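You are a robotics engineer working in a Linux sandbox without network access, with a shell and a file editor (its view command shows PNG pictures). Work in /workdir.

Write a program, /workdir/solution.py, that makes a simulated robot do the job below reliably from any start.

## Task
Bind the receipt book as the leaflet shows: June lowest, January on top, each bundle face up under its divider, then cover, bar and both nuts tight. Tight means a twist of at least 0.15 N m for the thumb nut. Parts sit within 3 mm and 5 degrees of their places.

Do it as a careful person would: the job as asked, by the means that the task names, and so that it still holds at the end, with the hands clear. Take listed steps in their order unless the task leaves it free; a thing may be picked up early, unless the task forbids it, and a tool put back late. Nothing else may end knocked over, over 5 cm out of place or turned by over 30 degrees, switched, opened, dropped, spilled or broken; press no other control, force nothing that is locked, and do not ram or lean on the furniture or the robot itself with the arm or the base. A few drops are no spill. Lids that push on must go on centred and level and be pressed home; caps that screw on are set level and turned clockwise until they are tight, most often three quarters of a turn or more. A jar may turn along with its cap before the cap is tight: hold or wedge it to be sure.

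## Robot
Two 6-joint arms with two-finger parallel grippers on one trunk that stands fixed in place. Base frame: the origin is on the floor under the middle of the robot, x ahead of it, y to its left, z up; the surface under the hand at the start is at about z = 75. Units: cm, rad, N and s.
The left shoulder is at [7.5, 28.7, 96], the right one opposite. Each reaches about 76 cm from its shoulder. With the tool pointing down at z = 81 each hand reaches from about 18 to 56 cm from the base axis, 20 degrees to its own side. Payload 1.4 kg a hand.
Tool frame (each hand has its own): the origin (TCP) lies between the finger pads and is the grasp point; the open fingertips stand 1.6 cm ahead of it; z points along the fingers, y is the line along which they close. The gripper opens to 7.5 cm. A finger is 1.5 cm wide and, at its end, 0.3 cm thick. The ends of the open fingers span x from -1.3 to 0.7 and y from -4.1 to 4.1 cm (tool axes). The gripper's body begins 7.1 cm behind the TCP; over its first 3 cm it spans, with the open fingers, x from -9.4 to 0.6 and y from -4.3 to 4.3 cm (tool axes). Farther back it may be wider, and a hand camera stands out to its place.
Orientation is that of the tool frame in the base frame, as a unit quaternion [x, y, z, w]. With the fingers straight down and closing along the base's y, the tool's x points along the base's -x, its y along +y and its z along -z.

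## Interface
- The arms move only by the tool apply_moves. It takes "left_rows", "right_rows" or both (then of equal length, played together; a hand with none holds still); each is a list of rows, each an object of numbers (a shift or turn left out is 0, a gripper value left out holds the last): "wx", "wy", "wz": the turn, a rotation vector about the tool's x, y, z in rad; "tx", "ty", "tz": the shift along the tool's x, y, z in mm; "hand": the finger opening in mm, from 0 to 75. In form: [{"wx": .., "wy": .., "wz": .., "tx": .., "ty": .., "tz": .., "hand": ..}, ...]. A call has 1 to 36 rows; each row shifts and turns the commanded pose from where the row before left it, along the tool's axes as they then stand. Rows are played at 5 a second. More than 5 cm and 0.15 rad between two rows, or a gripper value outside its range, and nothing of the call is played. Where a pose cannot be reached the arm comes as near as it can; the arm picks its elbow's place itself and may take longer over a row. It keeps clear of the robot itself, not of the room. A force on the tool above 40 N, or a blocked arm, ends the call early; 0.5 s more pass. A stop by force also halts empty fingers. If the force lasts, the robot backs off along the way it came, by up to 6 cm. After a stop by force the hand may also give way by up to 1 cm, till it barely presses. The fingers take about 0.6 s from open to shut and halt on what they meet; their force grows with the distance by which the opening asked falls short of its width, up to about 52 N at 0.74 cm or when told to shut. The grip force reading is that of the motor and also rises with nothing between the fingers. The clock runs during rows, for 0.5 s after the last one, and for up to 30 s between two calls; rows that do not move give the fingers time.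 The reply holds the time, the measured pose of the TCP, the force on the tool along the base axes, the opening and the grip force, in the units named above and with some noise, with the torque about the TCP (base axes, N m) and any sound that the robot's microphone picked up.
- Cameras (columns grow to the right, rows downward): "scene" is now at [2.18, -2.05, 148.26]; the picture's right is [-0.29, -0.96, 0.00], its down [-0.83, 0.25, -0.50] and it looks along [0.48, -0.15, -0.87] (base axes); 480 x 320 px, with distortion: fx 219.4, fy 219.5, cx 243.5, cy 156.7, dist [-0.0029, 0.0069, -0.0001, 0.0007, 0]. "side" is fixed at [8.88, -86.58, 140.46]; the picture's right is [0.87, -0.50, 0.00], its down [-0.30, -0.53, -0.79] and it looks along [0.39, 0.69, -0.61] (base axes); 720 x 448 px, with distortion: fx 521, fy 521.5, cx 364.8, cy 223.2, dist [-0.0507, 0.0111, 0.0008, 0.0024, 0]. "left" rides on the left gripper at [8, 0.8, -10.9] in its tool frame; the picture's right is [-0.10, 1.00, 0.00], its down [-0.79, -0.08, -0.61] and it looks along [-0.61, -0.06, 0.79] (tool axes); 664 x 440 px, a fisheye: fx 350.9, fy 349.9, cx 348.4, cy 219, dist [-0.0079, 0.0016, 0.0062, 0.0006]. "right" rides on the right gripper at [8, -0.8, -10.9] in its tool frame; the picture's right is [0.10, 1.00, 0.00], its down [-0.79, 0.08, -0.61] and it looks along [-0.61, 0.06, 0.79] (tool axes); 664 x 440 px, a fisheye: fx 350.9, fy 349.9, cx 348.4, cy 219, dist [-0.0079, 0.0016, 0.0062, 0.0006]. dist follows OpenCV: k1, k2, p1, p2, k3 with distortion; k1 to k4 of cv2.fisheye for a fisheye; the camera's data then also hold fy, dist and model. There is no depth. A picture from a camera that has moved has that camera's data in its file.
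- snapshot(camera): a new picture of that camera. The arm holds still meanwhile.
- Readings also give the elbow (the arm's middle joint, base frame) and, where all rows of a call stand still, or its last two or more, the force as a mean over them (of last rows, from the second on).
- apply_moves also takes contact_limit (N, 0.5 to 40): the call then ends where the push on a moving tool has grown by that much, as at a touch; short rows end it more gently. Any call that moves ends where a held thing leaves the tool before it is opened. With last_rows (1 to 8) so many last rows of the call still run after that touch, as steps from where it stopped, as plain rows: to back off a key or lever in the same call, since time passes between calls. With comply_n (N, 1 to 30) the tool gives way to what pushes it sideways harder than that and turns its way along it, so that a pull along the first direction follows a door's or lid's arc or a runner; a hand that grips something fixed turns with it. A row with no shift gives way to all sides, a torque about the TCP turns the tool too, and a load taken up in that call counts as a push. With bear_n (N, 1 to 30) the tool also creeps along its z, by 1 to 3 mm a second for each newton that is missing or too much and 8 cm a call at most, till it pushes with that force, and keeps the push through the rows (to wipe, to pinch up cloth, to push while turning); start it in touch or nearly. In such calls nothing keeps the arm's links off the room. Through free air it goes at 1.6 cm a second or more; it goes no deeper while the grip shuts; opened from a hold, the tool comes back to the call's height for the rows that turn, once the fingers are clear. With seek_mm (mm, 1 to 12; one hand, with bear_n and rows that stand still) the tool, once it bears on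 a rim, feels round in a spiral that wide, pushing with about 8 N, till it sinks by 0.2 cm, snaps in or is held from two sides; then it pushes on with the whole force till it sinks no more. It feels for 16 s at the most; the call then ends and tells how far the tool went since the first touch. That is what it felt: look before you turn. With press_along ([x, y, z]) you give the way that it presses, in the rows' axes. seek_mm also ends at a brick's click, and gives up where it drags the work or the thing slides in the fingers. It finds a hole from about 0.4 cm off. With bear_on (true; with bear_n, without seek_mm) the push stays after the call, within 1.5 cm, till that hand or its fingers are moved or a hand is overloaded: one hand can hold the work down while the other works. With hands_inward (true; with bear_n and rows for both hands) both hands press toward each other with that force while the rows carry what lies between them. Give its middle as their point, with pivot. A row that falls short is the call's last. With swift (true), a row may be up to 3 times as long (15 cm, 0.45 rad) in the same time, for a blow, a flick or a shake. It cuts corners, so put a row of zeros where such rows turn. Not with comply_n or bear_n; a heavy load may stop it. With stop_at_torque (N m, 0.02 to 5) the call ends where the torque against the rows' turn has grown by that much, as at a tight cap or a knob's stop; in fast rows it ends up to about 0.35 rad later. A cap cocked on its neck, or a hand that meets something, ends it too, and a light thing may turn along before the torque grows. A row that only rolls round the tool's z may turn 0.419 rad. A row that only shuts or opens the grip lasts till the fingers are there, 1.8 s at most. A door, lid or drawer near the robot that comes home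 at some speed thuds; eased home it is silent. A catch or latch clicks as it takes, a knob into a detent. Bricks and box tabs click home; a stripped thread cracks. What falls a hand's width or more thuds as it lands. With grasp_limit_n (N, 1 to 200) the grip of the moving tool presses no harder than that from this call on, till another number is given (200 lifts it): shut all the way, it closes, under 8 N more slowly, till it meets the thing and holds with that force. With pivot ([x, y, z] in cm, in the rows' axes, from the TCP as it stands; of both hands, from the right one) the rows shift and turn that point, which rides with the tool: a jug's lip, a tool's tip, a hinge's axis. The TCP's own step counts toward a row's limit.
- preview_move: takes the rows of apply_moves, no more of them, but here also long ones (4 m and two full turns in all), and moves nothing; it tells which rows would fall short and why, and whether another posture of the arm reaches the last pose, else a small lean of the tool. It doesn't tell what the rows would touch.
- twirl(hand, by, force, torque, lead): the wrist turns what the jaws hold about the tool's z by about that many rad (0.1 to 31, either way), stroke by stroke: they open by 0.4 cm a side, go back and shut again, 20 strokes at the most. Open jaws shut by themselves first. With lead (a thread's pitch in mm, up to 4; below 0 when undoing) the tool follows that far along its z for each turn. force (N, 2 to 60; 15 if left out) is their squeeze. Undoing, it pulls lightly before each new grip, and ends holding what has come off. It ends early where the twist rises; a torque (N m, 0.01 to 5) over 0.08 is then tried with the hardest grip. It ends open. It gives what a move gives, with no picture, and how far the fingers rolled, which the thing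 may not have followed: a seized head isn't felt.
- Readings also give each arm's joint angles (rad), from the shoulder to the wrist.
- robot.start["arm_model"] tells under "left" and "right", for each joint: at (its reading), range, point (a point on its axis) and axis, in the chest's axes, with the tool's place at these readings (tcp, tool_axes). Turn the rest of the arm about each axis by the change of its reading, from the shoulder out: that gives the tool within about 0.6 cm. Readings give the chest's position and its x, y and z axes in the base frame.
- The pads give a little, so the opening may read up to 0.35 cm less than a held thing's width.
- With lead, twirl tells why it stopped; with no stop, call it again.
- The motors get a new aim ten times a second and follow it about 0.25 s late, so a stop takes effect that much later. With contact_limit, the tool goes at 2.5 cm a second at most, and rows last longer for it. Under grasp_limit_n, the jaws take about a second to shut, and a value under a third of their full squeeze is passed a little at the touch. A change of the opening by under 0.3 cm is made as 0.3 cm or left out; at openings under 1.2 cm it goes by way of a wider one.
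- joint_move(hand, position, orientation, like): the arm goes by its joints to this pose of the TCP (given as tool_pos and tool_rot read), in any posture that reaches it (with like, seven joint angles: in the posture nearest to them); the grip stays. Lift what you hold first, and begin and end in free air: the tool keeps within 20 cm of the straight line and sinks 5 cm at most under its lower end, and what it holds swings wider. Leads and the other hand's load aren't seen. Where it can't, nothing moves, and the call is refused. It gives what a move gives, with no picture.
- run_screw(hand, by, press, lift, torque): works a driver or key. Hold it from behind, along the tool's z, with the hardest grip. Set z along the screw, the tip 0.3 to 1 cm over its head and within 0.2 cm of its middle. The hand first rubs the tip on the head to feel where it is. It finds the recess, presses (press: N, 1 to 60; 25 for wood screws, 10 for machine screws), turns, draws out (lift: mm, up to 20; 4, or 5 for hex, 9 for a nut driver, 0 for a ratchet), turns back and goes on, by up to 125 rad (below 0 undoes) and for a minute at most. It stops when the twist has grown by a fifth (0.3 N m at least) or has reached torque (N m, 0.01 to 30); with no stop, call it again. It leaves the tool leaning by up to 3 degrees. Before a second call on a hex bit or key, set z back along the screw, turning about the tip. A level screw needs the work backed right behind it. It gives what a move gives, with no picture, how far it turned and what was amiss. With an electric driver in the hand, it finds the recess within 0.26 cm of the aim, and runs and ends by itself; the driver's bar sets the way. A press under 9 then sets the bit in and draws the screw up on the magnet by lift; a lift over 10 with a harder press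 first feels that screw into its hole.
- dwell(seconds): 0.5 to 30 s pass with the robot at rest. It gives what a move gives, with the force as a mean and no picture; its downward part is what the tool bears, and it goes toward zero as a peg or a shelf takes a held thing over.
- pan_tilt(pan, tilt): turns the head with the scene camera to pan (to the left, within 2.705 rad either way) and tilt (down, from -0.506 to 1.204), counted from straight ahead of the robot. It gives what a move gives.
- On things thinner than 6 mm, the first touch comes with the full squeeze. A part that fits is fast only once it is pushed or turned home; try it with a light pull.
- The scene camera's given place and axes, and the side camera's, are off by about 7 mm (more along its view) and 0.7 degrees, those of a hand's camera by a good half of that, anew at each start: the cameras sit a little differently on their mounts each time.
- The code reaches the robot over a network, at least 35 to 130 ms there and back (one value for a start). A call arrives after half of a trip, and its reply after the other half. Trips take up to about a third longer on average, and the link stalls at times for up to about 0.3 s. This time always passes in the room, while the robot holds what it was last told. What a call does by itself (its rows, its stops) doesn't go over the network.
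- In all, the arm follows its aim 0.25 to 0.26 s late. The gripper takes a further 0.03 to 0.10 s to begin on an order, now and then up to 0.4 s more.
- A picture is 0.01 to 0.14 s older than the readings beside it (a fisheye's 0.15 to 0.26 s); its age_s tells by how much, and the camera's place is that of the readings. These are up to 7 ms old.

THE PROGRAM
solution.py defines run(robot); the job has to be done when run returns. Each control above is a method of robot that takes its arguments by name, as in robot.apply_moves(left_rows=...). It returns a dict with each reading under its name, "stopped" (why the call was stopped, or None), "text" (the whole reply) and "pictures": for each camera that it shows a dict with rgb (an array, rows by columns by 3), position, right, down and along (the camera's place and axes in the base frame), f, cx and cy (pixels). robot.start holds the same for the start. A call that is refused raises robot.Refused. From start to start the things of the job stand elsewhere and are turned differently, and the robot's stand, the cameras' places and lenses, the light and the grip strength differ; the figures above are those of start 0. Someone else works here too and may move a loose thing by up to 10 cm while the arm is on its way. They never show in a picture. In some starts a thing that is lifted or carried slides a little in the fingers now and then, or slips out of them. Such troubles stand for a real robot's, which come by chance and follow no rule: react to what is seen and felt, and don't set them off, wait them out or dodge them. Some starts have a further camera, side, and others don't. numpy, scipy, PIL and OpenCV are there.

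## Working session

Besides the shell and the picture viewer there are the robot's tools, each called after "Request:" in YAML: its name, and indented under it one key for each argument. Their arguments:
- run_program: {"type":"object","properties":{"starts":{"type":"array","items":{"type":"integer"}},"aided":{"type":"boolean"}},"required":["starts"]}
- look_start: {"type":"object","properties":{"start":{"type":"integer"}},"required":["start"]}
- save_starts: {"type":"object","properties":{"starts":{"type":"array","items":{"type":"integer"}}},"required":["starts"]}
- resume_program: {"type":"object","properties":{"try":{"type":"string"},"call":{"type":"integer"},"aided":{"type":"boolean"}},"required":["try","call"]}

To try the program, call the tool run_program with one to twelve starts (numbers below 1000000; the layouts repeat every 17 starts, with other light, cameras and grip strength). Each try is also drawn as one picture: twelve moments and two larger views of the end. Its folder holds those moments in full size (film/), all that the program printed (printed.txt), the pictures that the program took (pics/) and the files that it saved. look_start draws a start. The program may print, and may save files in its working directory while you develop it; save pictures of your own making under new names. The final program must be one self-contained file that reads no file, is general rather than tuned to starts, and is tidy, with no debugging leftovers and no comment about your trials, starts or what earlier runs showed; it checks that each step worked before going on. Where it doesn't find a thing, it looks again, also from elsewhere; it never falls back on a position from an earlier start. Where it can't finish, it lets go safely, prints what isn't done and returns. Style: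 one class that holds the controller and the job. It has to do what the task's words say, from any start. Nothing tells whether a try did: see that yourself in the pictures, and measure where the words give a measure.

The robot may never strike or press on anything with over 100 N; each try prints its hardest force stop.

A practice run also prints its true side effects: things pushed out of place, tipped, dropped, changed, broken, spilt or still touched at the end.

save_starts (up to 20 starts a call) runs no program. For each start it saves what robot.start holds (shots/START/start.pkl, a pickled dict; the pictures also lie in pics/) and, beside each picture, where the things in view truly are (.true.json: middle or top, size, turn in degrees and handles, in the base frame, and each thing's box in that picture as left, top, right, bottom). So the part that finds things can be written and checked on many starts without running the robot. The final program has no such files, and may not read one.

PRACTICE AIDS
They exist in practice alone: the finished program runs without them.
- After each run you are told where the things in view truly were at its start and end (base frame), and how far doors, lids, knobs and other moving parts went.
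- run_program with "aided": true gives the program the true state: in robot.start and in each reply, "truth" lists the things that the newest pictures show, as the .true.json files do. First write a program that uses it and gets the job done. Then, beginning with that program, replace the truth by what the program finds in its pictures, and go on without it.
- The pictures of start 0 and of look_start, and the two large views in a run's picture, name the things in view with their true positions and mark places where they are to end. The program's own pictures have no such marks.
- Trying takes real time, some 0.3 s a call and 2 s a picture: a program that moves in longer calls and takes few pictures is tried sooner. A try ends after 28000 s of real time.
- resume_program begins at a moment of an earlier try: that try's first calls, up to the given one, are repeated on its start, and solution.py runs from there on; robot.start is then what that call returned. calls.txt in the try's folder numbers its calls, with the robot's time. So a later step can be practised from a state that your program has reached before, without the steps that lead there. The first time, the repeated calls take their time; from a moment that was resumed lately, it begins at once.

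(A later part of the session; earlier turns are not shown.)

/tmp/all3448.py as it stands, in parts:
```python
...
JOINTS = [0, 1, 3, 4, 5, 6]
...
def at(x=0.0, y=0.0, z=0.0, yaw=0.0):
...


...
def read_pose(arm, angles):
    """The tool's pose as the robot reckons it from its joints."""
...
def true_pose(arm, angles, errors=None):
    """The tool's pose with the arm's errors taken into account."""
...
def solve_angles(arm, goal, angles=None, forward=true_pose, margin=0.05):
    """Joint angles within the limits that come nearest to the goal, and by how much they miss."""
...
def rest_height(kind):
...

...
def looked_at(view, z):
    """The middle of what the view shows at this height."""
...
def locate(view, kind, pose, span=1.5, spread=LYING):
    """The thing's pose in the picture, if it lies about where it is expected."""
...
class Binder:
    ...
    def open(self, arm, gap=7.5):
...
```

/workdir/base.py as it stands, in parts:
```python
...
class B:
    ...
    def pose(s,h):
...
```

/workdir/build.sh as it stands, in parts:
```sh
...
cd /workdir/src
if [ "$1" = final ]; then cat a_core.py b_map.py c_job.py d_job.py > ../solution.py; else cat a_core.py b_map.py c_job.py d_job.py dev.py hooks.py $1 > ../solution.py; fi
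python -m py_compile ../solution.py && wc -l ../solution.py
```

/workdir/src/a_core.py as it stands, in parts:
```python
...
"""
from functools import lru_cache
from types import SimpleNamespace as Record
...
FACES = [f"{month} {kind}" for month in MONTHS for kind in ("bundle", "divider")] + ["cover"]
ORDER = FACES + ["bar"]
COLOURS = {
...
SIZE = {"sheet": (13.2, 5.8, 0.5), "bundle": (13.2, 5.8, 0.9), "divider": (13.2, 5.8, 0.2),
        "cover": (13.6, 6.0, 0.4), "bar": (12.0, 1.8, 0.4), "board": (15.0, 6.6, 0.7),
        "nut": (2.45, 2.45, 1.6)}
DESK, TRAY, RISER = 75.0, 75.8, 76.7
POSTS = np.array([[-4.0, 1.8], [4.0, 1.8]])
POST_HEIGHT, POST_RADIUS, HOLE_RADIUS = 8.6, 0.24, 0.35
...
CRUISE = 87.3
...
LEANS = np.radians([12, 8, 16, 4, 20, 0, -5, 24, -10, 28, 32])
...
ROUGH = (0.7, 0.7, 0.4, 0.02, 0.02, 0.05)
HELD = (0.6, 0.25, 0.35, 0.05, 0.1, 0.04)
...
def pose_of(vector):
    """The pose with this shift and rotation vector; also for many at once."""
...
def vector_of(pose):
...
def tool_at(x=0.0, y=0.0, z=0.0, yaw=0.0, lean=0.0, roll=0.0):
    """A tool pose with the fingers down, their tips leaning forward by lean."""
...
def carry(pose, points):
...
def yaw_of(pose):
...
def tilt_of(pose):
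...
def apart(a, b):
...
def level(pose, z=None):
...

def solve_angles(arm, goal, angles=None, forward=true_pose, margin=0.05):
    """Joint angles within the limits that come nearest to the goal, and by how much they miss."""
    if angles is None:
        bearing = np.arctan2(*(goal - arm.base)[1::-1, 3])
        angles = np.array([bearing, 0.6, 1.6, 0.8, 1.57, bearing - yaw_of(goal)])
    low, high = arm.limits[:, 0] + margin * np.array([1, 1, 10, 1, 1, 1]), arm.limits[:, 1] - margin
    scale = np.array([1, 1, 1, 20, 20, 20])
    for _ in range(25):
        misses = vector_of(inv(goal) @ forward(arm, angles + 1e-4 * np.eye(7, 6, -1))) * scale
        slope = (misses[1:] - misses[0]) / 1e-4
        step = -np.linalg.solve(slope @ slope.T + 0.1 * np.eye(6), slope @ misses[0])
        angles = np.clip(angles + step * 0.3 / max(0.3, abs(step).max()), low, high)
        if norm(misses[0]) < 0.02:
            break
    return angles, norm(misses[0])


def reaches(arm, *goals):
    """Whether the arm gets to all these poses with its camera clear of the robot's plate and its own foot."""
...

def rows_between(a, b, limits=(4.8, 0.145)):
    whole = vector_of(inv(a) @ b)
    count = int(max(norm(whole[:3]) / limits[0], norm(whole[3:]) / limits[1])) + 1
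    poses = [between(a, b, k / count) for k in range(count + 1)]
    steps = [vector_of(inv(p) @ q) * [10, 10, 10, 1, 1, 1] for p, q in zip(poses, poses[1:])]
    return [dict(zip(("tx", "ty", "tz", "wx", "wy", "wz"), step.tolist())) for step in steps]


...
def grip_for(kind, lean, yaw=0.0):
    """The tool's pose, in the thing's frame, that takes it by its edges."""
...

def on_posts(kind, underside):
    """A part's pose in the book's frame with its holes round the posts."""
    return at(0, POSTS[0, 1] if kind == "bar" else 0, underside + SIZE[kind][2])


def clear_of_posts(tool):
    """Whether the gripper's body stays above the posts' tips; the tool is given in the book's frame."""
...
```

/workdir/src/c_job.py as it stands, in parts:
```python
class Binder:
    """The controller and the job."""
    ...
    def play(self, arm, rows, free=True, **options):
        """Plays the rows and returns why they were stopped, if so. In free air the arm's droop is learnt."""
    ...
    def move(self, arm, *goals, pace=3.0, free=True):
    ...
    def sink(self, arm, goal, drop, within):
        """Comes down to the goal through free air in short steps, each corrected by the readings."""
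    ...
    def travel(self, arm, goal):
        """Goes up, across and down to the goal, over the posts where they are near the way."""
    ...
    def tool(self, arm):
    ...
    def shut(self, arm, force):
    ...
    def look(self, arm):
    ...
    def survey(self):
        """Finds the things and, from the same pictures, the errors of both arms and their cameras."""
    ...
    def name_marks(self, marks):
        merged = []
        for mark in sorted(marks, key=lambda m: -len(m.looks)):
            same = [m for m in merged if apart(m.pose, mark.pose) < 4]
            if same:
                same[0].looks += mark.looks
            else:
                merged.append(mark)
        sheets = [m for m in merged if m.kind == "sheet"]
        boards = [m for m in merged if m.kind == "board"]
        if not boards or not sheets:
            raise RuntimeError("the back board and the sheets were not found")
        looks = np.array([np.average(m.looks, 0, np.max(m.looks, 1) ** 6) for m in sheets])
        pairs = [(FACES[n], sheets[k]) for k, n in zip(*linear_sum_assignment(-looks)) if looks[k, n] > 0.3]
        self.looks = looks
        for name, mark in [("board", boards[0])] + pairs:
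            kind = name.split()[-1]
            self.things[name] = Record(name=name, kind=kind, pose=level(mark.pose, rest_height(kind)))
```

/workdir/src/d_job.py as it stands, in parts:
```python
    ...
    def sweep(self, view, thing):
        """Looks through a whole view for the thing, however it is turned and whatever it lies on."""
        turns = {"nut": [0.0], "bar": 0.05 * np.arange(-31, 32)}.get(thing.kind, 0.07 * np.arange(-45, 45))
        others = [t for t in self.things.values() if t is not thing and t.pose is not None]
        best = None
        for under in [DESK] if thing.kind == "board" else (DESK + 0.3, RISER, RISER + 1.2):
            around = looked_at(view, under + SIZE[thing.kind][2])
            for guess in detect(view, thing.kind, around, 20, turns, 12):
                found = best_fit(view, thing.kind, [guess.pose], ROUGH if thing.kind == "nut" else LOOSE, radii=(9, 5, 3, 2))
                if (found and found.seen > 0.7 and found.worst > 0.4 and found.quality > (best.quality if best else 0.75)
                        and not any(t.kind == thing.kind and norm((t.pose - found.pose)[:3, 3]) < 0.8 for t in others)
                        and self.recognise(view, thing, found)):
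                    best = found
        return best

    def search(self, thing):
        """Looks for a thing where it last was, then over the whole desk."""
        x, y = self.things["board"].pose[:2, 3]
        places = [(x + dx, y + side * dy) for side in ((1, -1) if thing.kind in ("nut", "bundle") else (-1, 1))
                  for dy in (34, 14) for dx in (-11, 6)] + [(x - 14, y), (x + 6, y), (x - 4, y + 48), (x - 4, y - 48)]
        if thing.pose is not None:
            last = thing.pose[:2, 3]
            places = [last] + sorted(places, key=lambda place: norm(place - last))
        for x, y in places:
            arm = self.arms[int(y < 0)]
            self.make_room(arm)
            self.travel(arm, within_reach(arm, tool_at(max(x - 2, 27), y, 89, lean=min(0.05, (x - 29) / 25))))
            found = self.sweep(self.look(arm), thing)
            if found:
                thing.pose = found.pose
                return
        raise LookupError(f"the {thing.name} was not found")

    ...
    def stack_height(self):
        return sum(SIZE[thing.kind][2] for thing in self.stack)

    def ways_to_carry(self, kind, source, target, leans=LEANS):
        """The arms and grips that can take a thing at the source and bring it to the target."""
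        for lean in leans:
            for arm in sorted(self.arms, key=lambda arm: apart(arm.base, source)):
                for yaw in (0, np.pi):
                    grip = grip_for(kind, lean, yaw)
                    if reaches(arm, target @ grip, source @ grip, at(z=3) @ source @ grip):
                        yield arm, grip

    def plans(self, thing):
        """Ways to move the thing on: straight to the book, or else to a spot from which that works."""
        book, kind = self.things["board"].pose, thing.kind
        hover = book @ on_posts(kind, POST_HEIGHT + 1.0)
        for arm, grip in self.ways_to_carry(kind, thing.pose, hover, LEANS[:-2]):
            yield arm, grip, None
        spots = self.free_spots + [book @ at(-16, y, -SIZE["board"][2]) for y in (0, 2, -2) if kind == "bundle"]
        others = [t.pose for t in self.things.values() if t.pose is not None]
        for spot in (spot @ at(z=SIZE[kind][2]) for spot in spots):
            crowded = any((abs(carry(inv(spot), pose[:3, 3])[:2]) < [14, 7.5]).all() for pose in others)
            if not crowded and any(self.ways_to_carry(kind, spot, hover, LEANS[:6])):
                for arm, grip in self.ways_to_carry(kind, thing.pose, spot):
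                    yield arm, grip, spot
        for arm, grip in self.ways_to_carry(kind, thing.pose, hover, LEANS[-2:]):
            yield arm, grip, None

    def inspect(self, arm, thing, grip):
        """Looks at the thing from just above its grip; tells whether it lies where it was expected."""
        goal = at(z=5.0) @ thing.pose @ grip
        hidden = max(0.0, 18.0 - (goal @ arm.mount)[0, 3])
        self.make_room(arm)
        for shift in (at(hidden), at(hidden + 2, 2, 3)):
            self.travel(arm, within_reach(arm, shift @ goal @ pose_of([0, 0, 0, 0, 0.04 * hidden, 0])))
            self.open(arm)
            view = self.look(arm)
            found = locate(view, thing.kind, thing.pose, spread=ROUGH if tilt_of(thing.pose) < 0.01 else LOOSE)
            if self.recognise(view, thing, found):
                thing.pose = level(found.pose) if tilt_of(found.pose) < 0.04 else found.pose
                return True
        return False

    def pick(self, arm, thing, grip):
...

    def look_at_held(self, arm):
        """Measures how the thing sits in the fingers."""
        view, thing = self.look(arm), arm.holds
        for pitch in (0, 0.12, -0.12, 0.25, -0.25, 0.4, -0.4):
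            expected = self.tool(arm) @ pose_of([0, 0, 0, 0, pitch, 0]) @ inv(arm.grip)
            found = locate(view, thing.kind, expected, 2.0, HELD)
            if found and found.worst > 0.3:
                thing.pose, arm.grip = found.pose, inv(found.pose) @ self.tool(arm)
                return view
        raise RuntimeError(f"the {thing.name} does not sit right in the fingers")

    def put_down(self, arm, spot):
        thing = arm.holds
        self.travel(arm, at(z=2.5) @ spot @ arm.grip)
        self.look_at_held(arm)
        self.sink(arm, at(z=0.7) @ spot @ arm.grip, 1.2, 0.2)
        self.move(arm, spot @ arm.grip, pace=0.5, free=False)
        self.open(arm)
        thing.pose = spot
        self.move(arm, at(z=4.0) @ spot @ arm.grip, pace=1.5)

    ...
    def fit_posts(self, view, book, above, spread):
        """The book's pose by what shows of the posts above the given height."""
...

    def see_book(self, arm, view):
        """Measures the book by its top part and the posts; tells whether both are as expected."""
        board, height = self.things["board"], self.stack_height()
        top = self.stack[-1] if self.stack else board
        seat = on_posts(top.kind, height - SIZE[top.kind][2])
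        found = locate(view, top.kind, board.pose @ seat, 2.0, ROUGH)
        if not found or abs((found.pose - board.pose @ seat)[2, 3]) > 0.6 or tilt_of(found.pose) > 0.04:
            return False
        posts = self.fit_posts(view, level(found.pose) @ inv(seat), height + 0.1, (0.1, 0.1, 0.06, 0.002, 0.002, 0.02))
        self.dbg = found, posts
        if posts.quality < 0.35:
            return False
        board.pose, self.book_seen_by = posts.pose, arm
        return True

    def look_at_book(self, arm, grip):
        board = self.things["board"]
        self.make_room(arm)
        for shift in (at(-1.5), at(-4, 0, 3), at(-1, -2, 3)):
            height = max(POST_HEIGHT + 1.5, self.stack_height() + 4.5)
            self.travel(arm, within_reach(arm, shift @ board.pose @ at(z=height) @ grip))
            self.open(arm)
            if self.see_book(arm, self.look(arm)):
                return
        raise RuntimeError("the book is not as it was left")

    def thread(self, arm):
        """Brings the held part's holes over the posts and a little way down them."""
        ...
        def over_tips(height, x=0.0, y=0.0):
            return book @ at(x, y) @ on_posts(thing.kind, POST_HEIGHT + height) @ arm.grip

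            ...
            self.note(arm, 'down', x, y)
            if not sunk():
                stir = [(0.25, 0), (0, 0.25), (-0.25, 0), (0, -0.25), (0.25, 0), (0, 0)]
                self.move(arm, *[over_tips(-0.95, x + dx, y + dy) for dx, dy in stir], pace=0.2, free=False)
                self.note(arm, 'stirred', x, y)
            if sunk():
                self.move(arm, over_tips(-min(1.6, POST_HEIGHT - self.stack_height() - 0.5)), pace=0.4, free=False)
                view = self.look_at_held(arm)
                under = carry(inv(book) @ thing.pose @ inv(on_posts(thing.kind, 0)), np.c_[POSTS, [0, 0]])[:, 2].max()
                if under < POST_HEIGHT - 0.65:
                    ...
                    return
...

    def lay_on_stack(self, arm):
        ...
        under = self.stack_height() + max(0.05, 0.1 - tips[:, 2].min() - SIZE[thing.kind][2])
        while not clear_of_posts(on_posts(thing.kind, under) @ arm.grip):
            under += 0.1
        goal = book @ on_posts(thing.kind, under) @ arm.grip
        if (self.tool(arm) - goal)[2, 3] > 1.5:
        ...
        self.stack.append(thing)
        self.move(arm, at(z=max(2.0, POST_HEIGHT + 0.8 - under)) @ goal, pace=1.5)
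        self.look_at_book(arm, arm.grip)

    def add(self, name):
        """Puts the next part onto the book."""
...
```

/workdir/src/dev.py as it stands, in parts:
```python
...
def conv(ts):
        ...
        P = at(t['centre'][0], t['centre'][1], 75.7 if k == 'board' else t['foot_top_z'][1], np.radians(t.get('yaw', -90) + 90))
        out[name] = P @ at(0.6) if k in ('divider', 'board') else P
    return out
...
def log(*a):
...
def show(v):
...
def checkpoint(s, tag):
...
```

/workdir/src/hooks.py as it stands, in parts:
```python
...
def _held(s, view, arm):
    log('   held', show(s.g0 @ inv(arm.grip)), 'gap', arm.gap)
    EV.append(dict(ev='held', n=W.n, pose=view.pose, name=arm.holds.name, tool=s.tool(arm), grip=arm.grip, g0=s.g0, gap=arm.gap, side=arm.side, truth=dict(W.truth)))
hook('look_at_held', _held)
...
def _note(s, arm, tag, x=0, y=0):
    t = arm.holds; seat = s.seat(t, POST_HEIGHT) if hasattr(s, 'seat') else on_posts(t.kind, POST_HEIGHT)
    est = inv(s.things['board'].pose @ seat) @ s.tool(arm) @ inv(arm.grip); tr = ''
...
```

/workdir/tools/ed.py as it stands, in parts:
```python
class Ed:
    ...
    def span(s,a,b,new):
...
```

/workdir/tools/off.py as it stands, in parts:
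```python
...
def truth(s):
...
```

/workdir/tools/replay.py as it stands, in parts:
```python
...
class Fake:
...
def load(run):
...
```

View /workdir/v/a.png

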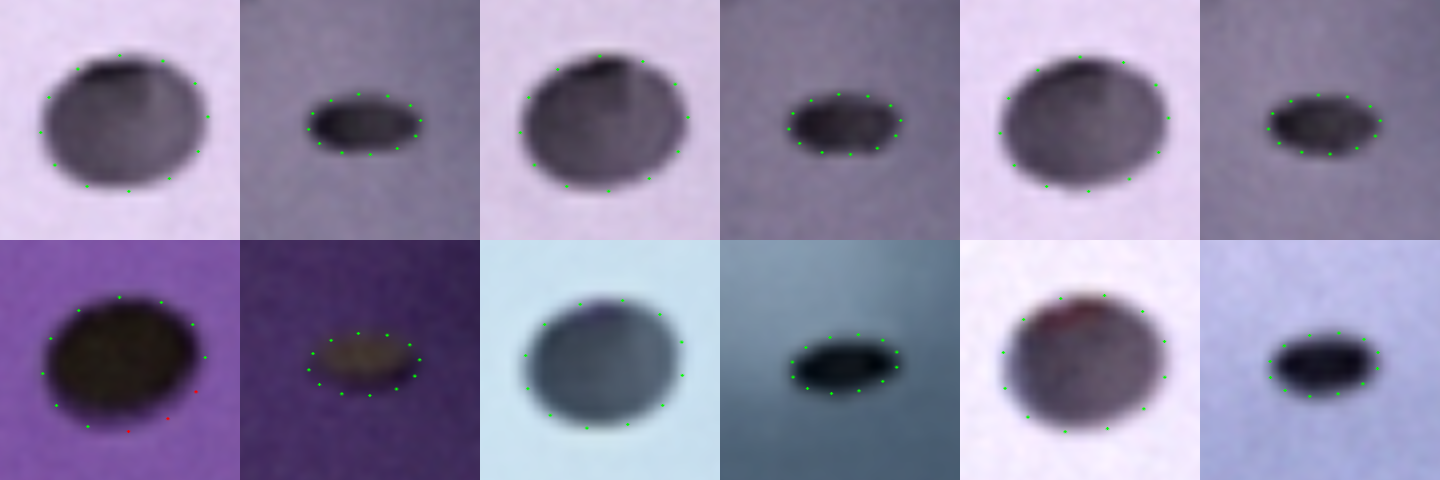

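```bash
cd /workdir && cat > tools/u3.py <<'E'
from ev import *
for run in ('011_start13','011_start0','011_start7'):
    F=Fake('/workdir/runs/'+run); st=pickle.load(open(sorted(glob.glob(F.run+'/state/*'))[-1],'rb'))
    for i,(k,kw,e) in enumerate(F.rec):
        if 'grasp_limit_n' in kw:
            side='left' if 'left_rows' in kw else 'right'; arm=st['arms'][side=='right']
            def tip(e):
                a=np.array(e[side+'_joint angles'])[JOINTS]; p=read_pose(arm,a); p[:3,3]=e[side+'_tool_pos']; a=solve_angles(arm,p,a,read_pose,-.01)[0]
                return (true_pose(arm,a)@at(z=1.5))[:3,3]
            print(run,i,side,'tip before',tip(F.rec[i-1][2]),'after',tip(e),'F',e[side+'_force'],'next',tip(F.rec[i+1][2]),F.rec[i+1][2][side+'_finger_gap'])
    if run.endswith('13'):
        for k,kw,e in F.rec[-2:]: print(len(kw[side+'_rows']),tip(e),e[side+'_finger_gap'],e[side+'_grasp_force'],e.get('text','')[-300:])
E
cd tools && python u3.py
```

```text
011_start13 68 left tip before [34.98 19.1  76.74] after [34.96 19.08 76.69] F [-0.6, 0.0, -0.6] next [34.92 19.3  80.45] 5.77
011_start13 104 right tip before [ 50.44 -23.38  76.42] after [ 50.31 -23.33  76.24] F [0.7, 0.9, 1.2] next [ 50.21 -23.49  79.79] 5.77
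011_start13 140 left tip before [51.26 10.6  76.62] after [51.29 10.62 76.56] F [-0.5, 0.4, -0.5] next [51.07 10.77 80.04] 5.77
5 [51.07 10.77 80.04] 5.77 15.5 
8 [49.49  6.2  86.29] 3.72 0.1 31]
left joints allow a turn about the tool's z of: [2.618, -1.571]
chest position: [0.0, -0.0, 95.99]
chest axes: [[1.0, 0.0, 0.0], [0.0, 1.0, 0.0], [0.0, 0.0, 1.0]]
head pan, tilt: [-0.15, 1.038]
stopped in row 5 (left hand): the held thing left the tool; the commanded pose is now the measured one
011_start0 69 right tip before [41.36  9.74 77.02] after [41.28  9.68 76.75] F [-0.5, -0.5, -0.6] next [41.27  9.42 80.15] 5.73
011_start0 101 right tip before [ 57.26 -33.41  76.27] after [ 57.19 -33.34  76.02] F [-0.5, -0.3, 0.2] next [ 57.07 -33.42  79.84] 5.77
011_start0 153 left tip before [57.33  0.14 76.73] after [57.23  0.12 76.45] F [1.0, -0.9, -0.3] next [57.2   0.46 79.81] 5.77
011_start0 175 right tip before [41.02  9.98 77.01] after [41.04  9.81 76.46] F [0.7, 0.8, -0.1] next [41.02  9.63 80.23] 5.77
011_start0 207 right tip before [ 40.95 -25.28  76.3 ] after [ 40.91 -25.26  76.18] F [-0.3, 0.1, 0.8] next [ 40.86 -25.32  79.91] 5.77
011_start0 241 left tip before [41.96 18.01 76.81] after [41.89 18.03 76.62] F [-0.4, -0.1, 0.0] next [41.7  18.17 80.32] 5.77
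011_start7 68 left tip before [23.88 18.68 76.91] after [23.87 18.61 76.81] F [0.3, -0.6, -0.4] next [23.78 18.8  80.72] 5.74
011_start7 108 right tip before [ 40.46 -23.36  76.34] after [ 40.37 -23.29  76.15] F [-0.3, -0.5, 1.1] next [ 40.14 -23.33  79.95] 5.78
011_start7 148 left tip before [40.18 10.17 76.82] after [40.06 10.19 76.64] F [0.1, 0.2, 1.0] next [39.94 10.39 80.29] 5.74
011_start7 184 left tip before [ 24.07 -14.92  75.89] after [ 24.03 -14.8   75.81] F [0.1, -0.5, 0.5] next [ 24.03 -14.7   79.45] 5.78
```

```bash
cd /workdir && python - <<'E'
import sys; sys.path.insert(0,'tools')
from ed import Ed
a=Ed('a_core.py')
a('''def on_posts(kind, underside):
    """A part's pose in the book's frame with its holes round the posts."""
    return at(0, POSTS[0, 1] if kind == "bar" else 0, underside + SIZE[kind][2])
''','''def facing(arm, kind, pose):
    """The pose; that of a nut, which may be held from any side, is turned to suit the arm."""
    return at(*pose[:3, 3], bearing(arm, pose)) if kind == "nut" else pose


def on_posts(thing, underside):
    """A thing's pose in the book's frame with its holes round the posts."""
    x, y = {"bar": POSTS.mean(0), "near nut": POSTS[0], "far nut": POSTS[1]}.get(thing.name, (0, 0))
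    return at(x, y, underside + SIZE[thing.kind][2])
''')
a('''def solve_angles(''','''def bearing(arm, pose):
    return np.arctan2(*(pose - arm.base)[1::-1, 3])


def solve_angles(''')
a('''        bearing = np.arctan2(*(goal - arm.base)[1::-1, 3])
        angles = np.array([bearing, 0.6, 1.6, 0.8, 1.57, bearing - yaw_of(goal)])
''','''        angles = np.array([bearing(arm, goal), 0.6, 1.6, 0.8, 1.57, -yaw_of(at(yaw=-bearing(arm, goal)) @ goal)])
''')
a('''def rows_between(''','''def turning_range(arm, nut, grip):
    """The widest stretch of turns about a nut's axis over which the arm can keep this grip on it."""
    stretches = [[]]
    for turn in 0.15 * np.arange(-11, 12):
        if reaches(arm, nut @ at(yaw=turn) @ grip):
            stretches[-1].append(turn)
        else:
            stretches.append([])
    widest = max(stretches, key=len) or [0.0]
    return widest[0], widest[-1]


def rows_between(''')
a('ORDER = FACES + ["bar"]','ORDER = FACES + ["bar", "far nut", "near nut"]')
c=Ed('c_job.py')
c('''            self.things[name] = Record(name=name, kind=kind, pose=level(mark.pose, rest_height(kind)))''','''            self.things[name] = Record(name=name, kind=kind, pose=level(mark.pose, rest_height(kind)), lost=False)''')
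d=Ed('d_job.py')
d('''        for under in [DESK] if thing.kind == "board" else (DESK + 0.3, RISER, RISER + 1.2):
''','''        heights = {"board": [DESK], "nut": [DESK + 0.4, RISER]}.get(thing.kind, [DESK + 0.3, RISER, RISER + 1.2])
        if thing.kind != "board" and apart(looked_at(view, TRAY), self.things["board"].pose) < 20:
            heights.append(rest_height("board") + self.stack_height())
        for under in heights:
''')
d('''                thing.pose = found.pose
                return
''','''                thing.pose, thing.lost = found.pose, False
                return
''')
d("sum(SIZE[thing.kind][2] for thing in self.stack)",'sum(SIZE[thing.kind][2] for thing in self.stack if thing.kind != "nut")')
d.span("    def ways_to_carry","    def inspect",'''    def ways_to_carry(self, kind, source, target, leans=LEANS):
        """The arms and grips that can take a thing at the source and bring it to the target."""
        for lean in leans:
            for arm in sorted(self.arms, key=lambda arm: apart(arm.base, source)):
                start, end = facing(arm, kind, source), facing(arm, kind, target)
                for grip in (grip_for(kind, lean), grip_for(kind, lean, np.pi))[:1 if kind == "nut" else 2]:
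                    if reaches(arm, end @ grip, start @ grip, at(z=3) @ start @ grip):
                        yield arm, grip

    def ways_to_book(self, thing, source, awkward):
        """As above for the book. Only awkward ways lean the hand far or leave it little room to turn a nut."""
        hover = self.things["board"].pose @ on_posts(thing, POST_HEIGHT + 1.0)
        leans = LEANS if awkward else LEANS[LEANS < np.radians(30 if thing.kind == "nut" else 22)]
        for arm, grip in self.ways_to_carry(thing.kind, source, hover, leans):
            if thing.kind != "nut" or np.ptp(turning_range(arm, facing(arm, "nut", hover), grip)) > (1.0 if awkward else 2.0):
                yield arm, grip

    def plan(self, thing):
        """The arm, grip and spot for the thing's next move: to the book, or to a spot from which that works."""
        kind, book = thing.kind, self.things["board"].pose
        ahead = {"bundle": [(-16, 0), (-16, 2), (-16, -2)], "nut": [(-13, 0), (-16, 0), (-13, 4)]}.get(kind, [])
        on_desk = [level(book @ at(x, y), DESK) for x, y in ahead]
        spots = on_desk + self.free_spots if kind == "nut" else self.free_spots + on_desk
        spots = [spot @ at(z=SIZE[kind][2]) for spot in spots if self.is_free(spot, kind)]
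        for awkward in (False, True):
            for arm, grip in self.ways_to_book(thing, thing.pose, awkward):
                return arm, grip, None
            for spot in spots:
                if any(self.ways_to_book(thing, spot, awkward)):
                    for arm, grip in self.ways_to_carry(kind, thing.pose, spot):
                        return arm, grip, facing(arm, kind, spot)
        raise LookupError(f"the {thing.name} is out of reach")

    def is_free(self, spot, kind):
        return all((abs(carry(inv(spot), t.pose[:3, 3])) > (np.add(SIZE[kind], SIZE[t.kind]) / 2 + 1.5))[:2].any()
                   for t in self.things.values() if t.pose is not None)

''')
d.span("    def look_at_held","    def put_down",'''    def look_at_held(self, arm):
        """Measures how the thing sits in the fingers."""
        view, thing, best = self.look(arm), arm.holds, None
        for pitch in (0, 0.12, -0.12, 0.25, -0.25, 0.4, -0.4):
            expected = self.tool(arm) @ pose_of([0, 0, 0, 0, pitch, 0]) @ inv(arm.grip)
            found = locate(view, thing.kind, expected, 2.0, HELD)
            if found and (not best or found.quality > best.quality + 0.05):
                best = found
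            if best and best.quality > 0.8 and best.worst > 0.3:
                break
        if not best:
            raise RuntimeError(f"the {thing.name} does not sit right in the fingers")
        self.dbg = best
        thing.pose, arm.grip = best.pose, inv(best.pose) @ self.tool(arm)
        return view

''')
d.span("    def see_book","    def look_at_book",'''    def see_book(self, arm, view):
        """Measures the book by its top part and the posts; tells whether both are as expected."""
        board, height = self.things["board"], self.stack_height()
        top = [thing for thing in [board] + self.stack if thing.kind not in ("bar", "nut")][-1]
        seat = on_posts(top, height - sum(SIZE[t.kind][2] for t in [top] + self.stack[len(FACES):len(FACES) + 1]))
        found = locate(view, top.kind, board.pose @ seat, 2.0, ROUGH)
        if not found or abs((found.pose - board.pose @ seat)[2, 3]) > 0.7 or tilt_of(found.pose) > 0.05:
            return False
        book = level(found.pose) @ inv(seat)
        sight = (found.pose - view.pose)[:3, 3]
        book[:3, 3] += sight * (rest_height("board") + 0.05 - book[2, 3]) / sight[2]
        posts = self.fit_posts(view, book, height + 0.1, (0.25, 0.2, 0.1, 0.001, 0.001, 0.02))
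        self.dbg = found, posts
        if posts.quality < 0.35:
            return False
        board.pose, self.book_seen_by = posts.pose, arm
        return True

''')
d("for shift in (at(-1.5), at(-4, 0, 3), at(-1, -2, 3)):","for shift in (at(-2.5), at(-4, 0, 3), at(-1, -2, 3)):")
d("book @ at(x, y) @ on_posts(thing.kind, POST_HEIGHT + height)","book @ at(x, y) @ on_posts(thing, POST_HEIGHT + height)")
d("inv(on_posts(thing.kind, 0))","inv(on_posts(thing, 0))")
d("clear_of_posts(on_posts(thing.kind, under)","clear_of_posts(on_posts(thing, under)")
d("goal = book @ on_posts(thing.kind, under)","goal = book @ on_posts(thing, under)")
d("self.look_at_book(arm, arm.grip)","self.look_at_book(arm, np.arcsin(arm.grip[0, 2]))")
d("def look_at_book(self, arm, grip):","def look_at_book(self, arm, lean):")
d("shift @ board.pose @ at(z=height) @ grip))","shift @ board.pose @ tool_at(z=height + 1, lean=min(lean, 0.25))))")
d.span("    def add(self",None,'''    def fetch(self, thing):
        """Takes the thing up with a hand that reaches the book, passing it on by way of a free spot if need be."""
        for _ in range(8):
            arm, grip, spot = self.plan(thing)
            log('==', thing.name, arm.side, 'lean %.0f' % np.degrees(np.arcsin(grip[0, 2])), 'relay' if spot is not None else '')
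            if spot is None and self.book_seen_by is not arm:
                self.look_at_book(arm, np.arcsin(grip[0, 2]))
            expected = thing.pose = facing(arm, thing.kind, thing.pose)
            if not self.inspect(arm, thing, grip):
                self.search(thing)
            elif apart(expected, thing.pose) < 1.0 and reaches(arm, thing.pose @ grip):
                thing.origin = thing.pose
                self.pick(arm, thing, grip)
                left = thing.origin @ at(z=-SIZE[thing.kind][2])
                if thing.name in FACES and abs(left[2, 3] - RISER) < 0.3 and all(apart(left, s) > 3 for s in self.free_spots):
                    self.free_spots.append(level(left, RISER))
                if spot is None:
                    return arm
                self.put_down(arm, spot)
        raise RuntimeError(f"the {thing.name} could not be taken")

    def let_go(self):
        """Gets both hands free and up; what a hand still holds goes back to where it came from."""
        for arm in self.arms:
            thing = arm.holds
            if thing:
                self.play(arm, [{}], False)
                thing.pose, thing.lost = self.tool(arm) @ inv(arm.grip), True
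                if abs(arm.gap - SIZE[thing.kind][1]) < 0.6:
                    self.move(arm, at(z=max(0.5, CRUISE - self.tool(arm)[2, 3])) @ self.tool(arm), pace=0.6, free=False)
                    self.put_down(arm, thing.origin)
                    thing.lost = False
            self.open(arm)
            if self.tool(arm)[2, 3] < CRUISE - 1:
                self.move(arm, at(z=CRUISE - self.tool(arm)[2, 3]) @ self.tool(arm), pace=1.0, free=False)

    def add(self, name):
        """Puts the next thing onto the book, starting over when a step does not work."""
        thing = self.things.setdefault(name, Record(name=name, kind=name.split()[-1], pose=None, lost=True))
        for _ in range(6):
            try:
                if thing.lost:
                    self.search(thing)
                    seat = self.things["board"].pose @ on_posts(thing, self.stack_height())
                    if thing.kind != "nut" and (abs(vector_of(inv(seat) @ thing.pose)) < [0.6, 0.4, 0.7, 0.06, 0.06, 0.06]).all():
                        self.stack.append(thing)
                if thing not in self.stack:
                    arm = self.fetch(thing)
                    if thing.kind == "nut":
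                        self.screw_on(arm)
                    else:
                        self.thread(arm)
                        self.lay_on_stack(arm)
                return
            except RuntimeError as trouble:
                print(f"Trying again: {trouble}.")
                log('TROUBLE', trouble)
                self.book_seen_by = None
                self.let_go()
        raise RuntimeError(f"the {name} could not be put in place")
''')
d('''        self.travel(arm, at(z=2.5) @ spot @ arm.grip)
        self.look_at_held(arm)
''','''        self.travel(arm, at(z=3.0) @ spot @ arm.grip)
        with suppress(RuntimeError):
            self.look_at_held(arm)
''')
a("from functools import lru_cache","from contextlib import suppress\nfrom functools import lru_cache")
h=Ed('hooks.py')
h("s.seat(t, POST_HEIGHT) if hasattr(s, 'seat') else on_posts(t.kind, POST_HEIGHT)","on_posts(t, POST_HEIGHT)")
h("'gap', arm.gap)\n    EV","'gap', arm.gap, 'q %.2f w %.2f' % (s.dbg.quality, s.dbg.worst))\n    EV")
e=Ed('dev.py')
e("P @ at(0.6) if k in ('divider', 'board') else P","P @ at(0.6 if k == 'divider' else 0.55) if k in ('divider', 'board') else P")
E
cat > src/m_nut.py <<'E'
def screw_on(s, arm):
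    t, book = arm.holds, s.things['board'].pose
    lo, hi = turning_range(arm, facing(arm, 'nut', book @ on_posts(t, POST_HEIGHT)), arm.grip); log('range', lo, hi)
    def over(h, turn=hi, x=0, y=0): return facing(arm, 'nut', book @ at(x, y) @ on_posts(t, POST_HEIGHT + h)) @ at(yaw=turn) @ arm.grip
    def tell(tag):
        s.look(arm); est = inv(book @ on_posts(t, POST_HEIGHT)) @ s.tool(arm) @ inv(arm.grip)
        raw = [(q['centre'], q['yaw'], q['tilt']) for q in W.rec[-1][2].get('truth', []) if 'nut' in q['name'] or 'board' in q['name']]
        log(tag, 'est', show(est).split()[0], 'true', show(inv(W.truth['board'] @ on_posts(t, POST_HEIGHT)) @ W.truth['nut']).split()[0], raw, arm.force, arm.torque, arm.gap)
    s.travel(arm, over(1.5, 0)); s.look_at_held(arm); s.move(arm, over(1.5)); checkpoint(s, 'hover')
    for x, y in [(.4, 0), (.25, 0), (-.25, 0), (0, .2), (0, -.2), (.12, 0), (-.12, 0), (0, 0)]:
        s.look_at_held(arm); s.sink(arm, over(.35, hi, x, y), .9, .08)
        s.move(arm, over(-.9, hi, x, y), pace=.2, free=False); tell('down %s' % ((x, y),))
        if (x, y) != (0, 0): s.move(arm, over(1.5), pace=.5, free=False)
    for k in range(7):
        s.move(arm, *[over(-.9, a) for a in np.linspace(hi, lo, 12)], free=False); tell('stroke')
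        h = (inv(book @ on_posts(t, POST_HEIGHT)) @ s.tool(arm) @ inv(arm.grip))[2, 3]
        s.open(arm, 4.0); s.move(arm, *[over(h, a) for a in np.linspace(lo, hi, 12)]); tell('open')
        s.shut(arm, 10)
Binder.screw_on = screw_on
def main(W):
    b = Binder(W); b.survey()
    if b.things['board'].pose[0, 3] > 38.5:
        for n in ORDER[:-2]: b.add(n)
    b.add('far nut')
E
./build.sh m_nut.py
cat > tools/u4.py <<'E'
from ev import *
import time
for s in (0,6,7,8,13,16):
    st=pickle.load(open(sorted(glob.glob('/workdir/runs/011_start%d/state/*'%s))[0],'rb')); F=Fake('/workdir/runs/011_start%d'%s)
    b=Binder(F); vars(b).update(st); T=conv(F.start['truth']); out=[]; t0=time.time()
    for n in ORDER:
        k=n.split()[-1]; t=b.things.setdefault(n,Record(name=n,kind=k,pose=T['nut' if k=='nut' else n]))
        while 1:
            arm,g,spot=b.plan(t); out.append('%s%.0f%s'%(arm.side[0],np.degrees(np.arcsin(g[0,2])),'>' if spot is not None else ' '))
            if n in FACES and abs(t.pose[2,3]-SIZE[k][2]-RISER)<.3: b.free_spots.append(level(t.pose,RISER))
            t.pose=spot if spot is not None else b.things['board'].pose
            if spot is None: break
    print(s,''.join(out),'%.0fs'%(time.time()-t0))
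E
cd tools && python u4.py
```

```text
1169 ../solution.py
0 r16 r12 l32>r16 r12 l12>r16 r12 l16>r16 r12 r12 r12 l24>r16 r12 r20 r12 l16>r24 l16>r12  9s
6 r12 r12 l12 r12 l8>r12 r12 l12 r12 l12 r12 l12 r12 r12 r12 l12>r12 l12  0s
7 l12 r12 l12 l12 l0 r12 l12 r-5 l12 r12 l12 r8 r12 r8 l12 l12  0s
8 l12 r12 l12 r8 l12 r12 l12 r8 l12 r12 l12 r8 r12 r12 l12 l12  0s
13 l16 r12 l16 r12 l16 r12 l16 r12 r12 r12 l16 r12 r12 r12 l12>r28 l12  1s
16 l12 r20 l12 l12 l12 r20 l12 r20 l12 r20 l12 r20 r20 r20 l16 l12  1s
```

Request:
run_program:
  starts: [7,0,13]
  aided: true

```text
start 7: the program ran to its end; ended at 328 s after 232 calls; force stops 0; side effects: book back is still touched; picture: runs/012_start7/film.png
truly, at the start (base frame, cm): posted back board middle [35.5, -2.0, 79.7], turned -90.0 degrees; purple receipt bundle middle [23.6, 18.7, 77.1], turned -90.0 degrees; purple divider middle [39.6, -23.3, 76.8], turned -90.0 degrees; blue receipt bundle middle [39.9, 10.2, 77.1], turned -90.0 degrees; blue divider middle [23.2, -14.9, 76.8], turned -90.0 degrees; green receipt bundle middle [23.6, 27.1, 77.1], turned -90.0 degrees; green divider middle [39.6, -31.7, 76.8], turned -90.0 degrees; yellow receipt bundle middle [40.0, 27.0, 77.1], turned -90.0 degrees; yellow divider middle [23.2, -31.7, 76.8], turned -90.0 degrees; orange receipt bundle middle [23.5, 10.3, 77.1], turned -90.0 degrees; orange divider middle [39.6, -14.9, 76.8], turned -90.0 degrees; pink receipt bundle middle [40.0, 18.6, 77.1], turned -90.0 degrees; pink divider middle [23.2, -23.3, 76.8], turned -90.0 degrees; book cover middle [40.2, -40.1, 76.9], turned -90.0 degrees; press bar middle [23.8, -40.1, 76.9], turned -90.0 degrees; thumb nut middle [26.9, 35.5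, 76.6], turned -90.0 degrees
truly, at the end (base frame, cm): posted back board middle [35.5, -1.8, 79.7], turned -91.0 degrees; purple receipt bundle middle [23.6, 18.7, 77.1], turned -90.0 degrees; purple divider middle [39.6, -23.3, 76.8], turned -90.0 degrees; blue receipt bundle middle [39.9, 10.2, 77.1], turned -90.0 degrees; blue divider middle [23.2, -14.9, 76.8], turned -90.0 degrees; green receipt bundle middle [23.6, 27.1, 77.1], turned -90.0 degrees; green divider middle [39.6, -31.7, 76.8], turned -90.0 degrees; yellow receipt bundle middle [40.0, 27.0, 77.1], turned -90.0 degrees; yellow divider middle [23.2, -31.7, 76.8], turned -90.0 degrees; orange receipt bundle middle [23.5, 10.3, 77.1], turned -90.0 degrees; orange divider middle [39.6, -14.9, 76.8], turned -90.0 degrees; pink receipt bundle middle [40.0, 18.6, 77.1], turned -90.0 degrees; pink divider middle [23.2, -23.3, 76.8], turned -90.0 degrees; book cover middle [40.2, -40.1, 76.9], turned -90.0 degrees; press bar middle [23.8, -40.1, 76.9], turned -90.0 degrees; thumb nut middle [40.4, -2.9, 76.6], turned -152.0 degrees

start 0: the program ran to its end; ended at 1090 s after 887 calls; force stops 0; side effects: none; picture: runs/012_start0/film.png
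truly, at the start (base frame, cm): posted back board middle [50.5, -12.0, 79.7], turned -90.0 degrees; purple receipt bundle middle [39.2, 9.9, 77.1], turned -93.0 degrees; purple divider middle [54.6, -33.3, 76.8], turned -90.0 degrees; blue receipt bundle middle [55.1, 0.7, 77.1], turned -93.0 degrees; blue divider middle [38.2, -24.9, 76.8], turned -90.0 degrees; green receipt bundle middle [39.6, 18.3, 77.1], turned -93.0 degrees; green divider middle [54.6, -41.7, 76.8], turned -90.0 degrees; yellow receipt bundle middle [56.0, 17.4, 77.1], turned -93.0 degrees; yellow divider middle [38.2, -41.7, 76.8], turned -90.0 degrees; orange receipt bundle middle [38.8, 1.5, 77.1], turned -93.0 degrees; orange divider middle [54.6, -24.9, 76.8], turned -90.0 degrees; pink receipt bundle middle [55.5, 9.1, 77.1], turned -93.0 degrees; pink divider middle [38.2, -33.3, 76.8], turned -90.0 degrees; book cover middle [55.2, -50.1, 76.9], turned -90.0 degrees; press bar middle [38.8, -50.1, 76.9], turned -90.0 degrees; thumb nut middle [43.2, 26.5, 76.6], turned -93.0 degrees
truly, at the end (base frame, cm): posted back board middle [50.5, -12.0, 79.7], turned -90.0 degrees; purple receipt bundle middle [51.1, -11.9, 76.2], turned -90.0 degrees; purple divider middle [50.4, -11.9, 76.8], turned -89.0 degrees; blue receipt bundle middle [51.1, -11.9, 77.3], turned -89.0 degrees; blue divider middle [50.4, -11.9, 77.9], turned -89.0 degrees; green receipt bundle middle [51.1, -11.9, 78.4], turned -90.0 degrees; green divider middle [50.5, -12.0, 79.0], turned -90.0 degrees; yellow receipt bundle middle [51.1, -11.9, 79.5], turned -90.0 degrees; yellow divider middle [50.4, -11.9, 80.1], turned -90.0 degrees; orange receipt bundle middle [51.1, -11.9, 80.6], turned -90.0 degrees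; orange divider middle [50.5, -11.9, 81.2], turned -90.0 degrees; pink receipt bundle middle [51.1, -11.9, 81.7], turned -90.0 degrees; pink divider middle [50.3, -12.0, 82.3], turned -90.0 degrees; book cover middle [50.9, -12.1, 82.6], turned -90.0 degrees; press bar middle [38.6, -49.3, 76.9], turned -87.0 degrees; thumb nut middle [43.2, 26.5, 76.6], turned -93.0 degrees
Trying again: the cover does not sit right in the fingers.
Trying again: the cover does not sit right in the fingers.
Trying again: the cover does not sit right in the fingers.
Trying again: the bar does not sit right in the fingers.
Trying again: the bar does not sit right in the fingers.
Trying again: the bar does not sit right in the fingers.
Trying again: the bar does not sit right in the fingers.
Trying again: the bar does not sit right in the fingers.
Trying again: the bar does not sit right in the fingers.
RuntimeError: the bar could not be put in place

start 13: the program ran to its end; ended at 1155 s after 967 calls; force stops 0; side effects: none; picture: runs/012_start13/film.png
truly, at the start (base frame, cm): posted back board middle [45.5, -2.0, 79.7], turned -90.0 degrees; purple receipt bundle middle [34.9, 19.3, 77.1], turned -91.0 degrees; purple divider middle [49.6, -23.3, 76.8], turned -90.0 degrees; blue receipt bundle middle [51.2, 10.7, 77.1], turned -91.0 degrees; blue divider middle [33.2, -14.9, 76.8], turned -90.0 degrees; green receipt bundle middle [35.0, 27.7, 77.1], turned -91.0 degrees; green divider middle [49.6, -31.7, 76.8], turned -90.0 degrees; yellow receipt bundle middle [51.4, 27.5, 77.1], turned -91.0 degrees; yellow divider middle [33.2, -31.7, 76.8], turned -90.0 degrees; orange receipt bundle middle [34.8, 10.9, 77.1], turned -91.0 degrees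; orange divider middle [49.6, -14.9, 76.8], turned -90.0 degrees; pink receipt bundle middle [51.3, 19.1, 77.1], turned -91.0 degrees; pink divider middle [33.2, -23.3, 76.8], turned -90.0 degrees; book cover middle [50.2, -40.1, 76.9], turned -90.0 degrees; press bar middle [33.8, -40.1, 76.9], turned -90.0 degrees; thumb nut middle [57.3, 35.3, 76.6], turned 128.0 degrees
truly, at the end (base frame, cm): posted back board middle [46.3, -1.7, 79.7], turned -91.0 degrees; purple receipt bundle middle [46.7, -1.6, 76.2], turned -91.0 degrees; purple divider middle [46.3, -1.7, 76.8], turned -90.0 degrees; blue receipt bundle middle [46.8, -1.7, 77.3], turned -91.0 degrees; blue divider middle [46.3, -1.7, 77.9], turned -91.0 degrees; green receipt bundle middle [46.9, -1.7, 78.4], turned -90.0 degrees; green divider middle [46.3, -1.6, 79.0], turned -91.0 degrees; yellow receipt bundle middle [46.9, -1.6, 79.5], turned -91.0 degrees; yellow divider middle [46.3, -1.6, 80.1], turned -90.0 degrees; orange receipt bundle middle [46.9, -1.6, 80.6], turned -91.0 degrees; orange divider middle [46.3, -1.6, 81.2], turned -90.0 degrees; pink receipt bundle middle [46.9, -1.7, 81.7], turned -90.0 degrees; pink divider middle [46.3, -1.6, 82.3], turned -90.0 degrees; book cover middle [46.9, -1.6, 82.6], turned -90.0 degrees; press bar middle [46.8, 0.2, 83.0], turned -90.0 degrees; thumb nut middle [57.3, 35.3, 76.6], turned 128.0 degrees
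Trying again: the right hand was stopped: stopped in row 10 (right hand): the held thing left the tool; the commanded pose is now the measured one.
Trying again: the May divider does not sit right in the fingers.
Trying again: the right hand was stopped: stopped in row 13 (right hand): the held thing left the tool; the commanded pose is now the measured one.
Trying again: the January divider does not sit right in the fingers.
Trying again: the cover does not sit right in the fingers.
Trying again: the cover does not sit right in the fingers.
Trying again: the cover does not sit right in the fingers.
Trying again: the cover does not sit right in the fingers.
Trying again: the cover does not sit right in the fingers.
Trying again: the bar does not sit right in the fingers.
Trying again: the book is not as it was left.
Trying again: the book is not as it was left.
Trying again: the book is not as it was left.
Trying again: the book is not as it was left.
Trying again: the book is not as it was left.
Trying again: the book is not as it was left.
Trying again: the book is not as it was left.
RuntimeError: the far nut could not be put in place
```

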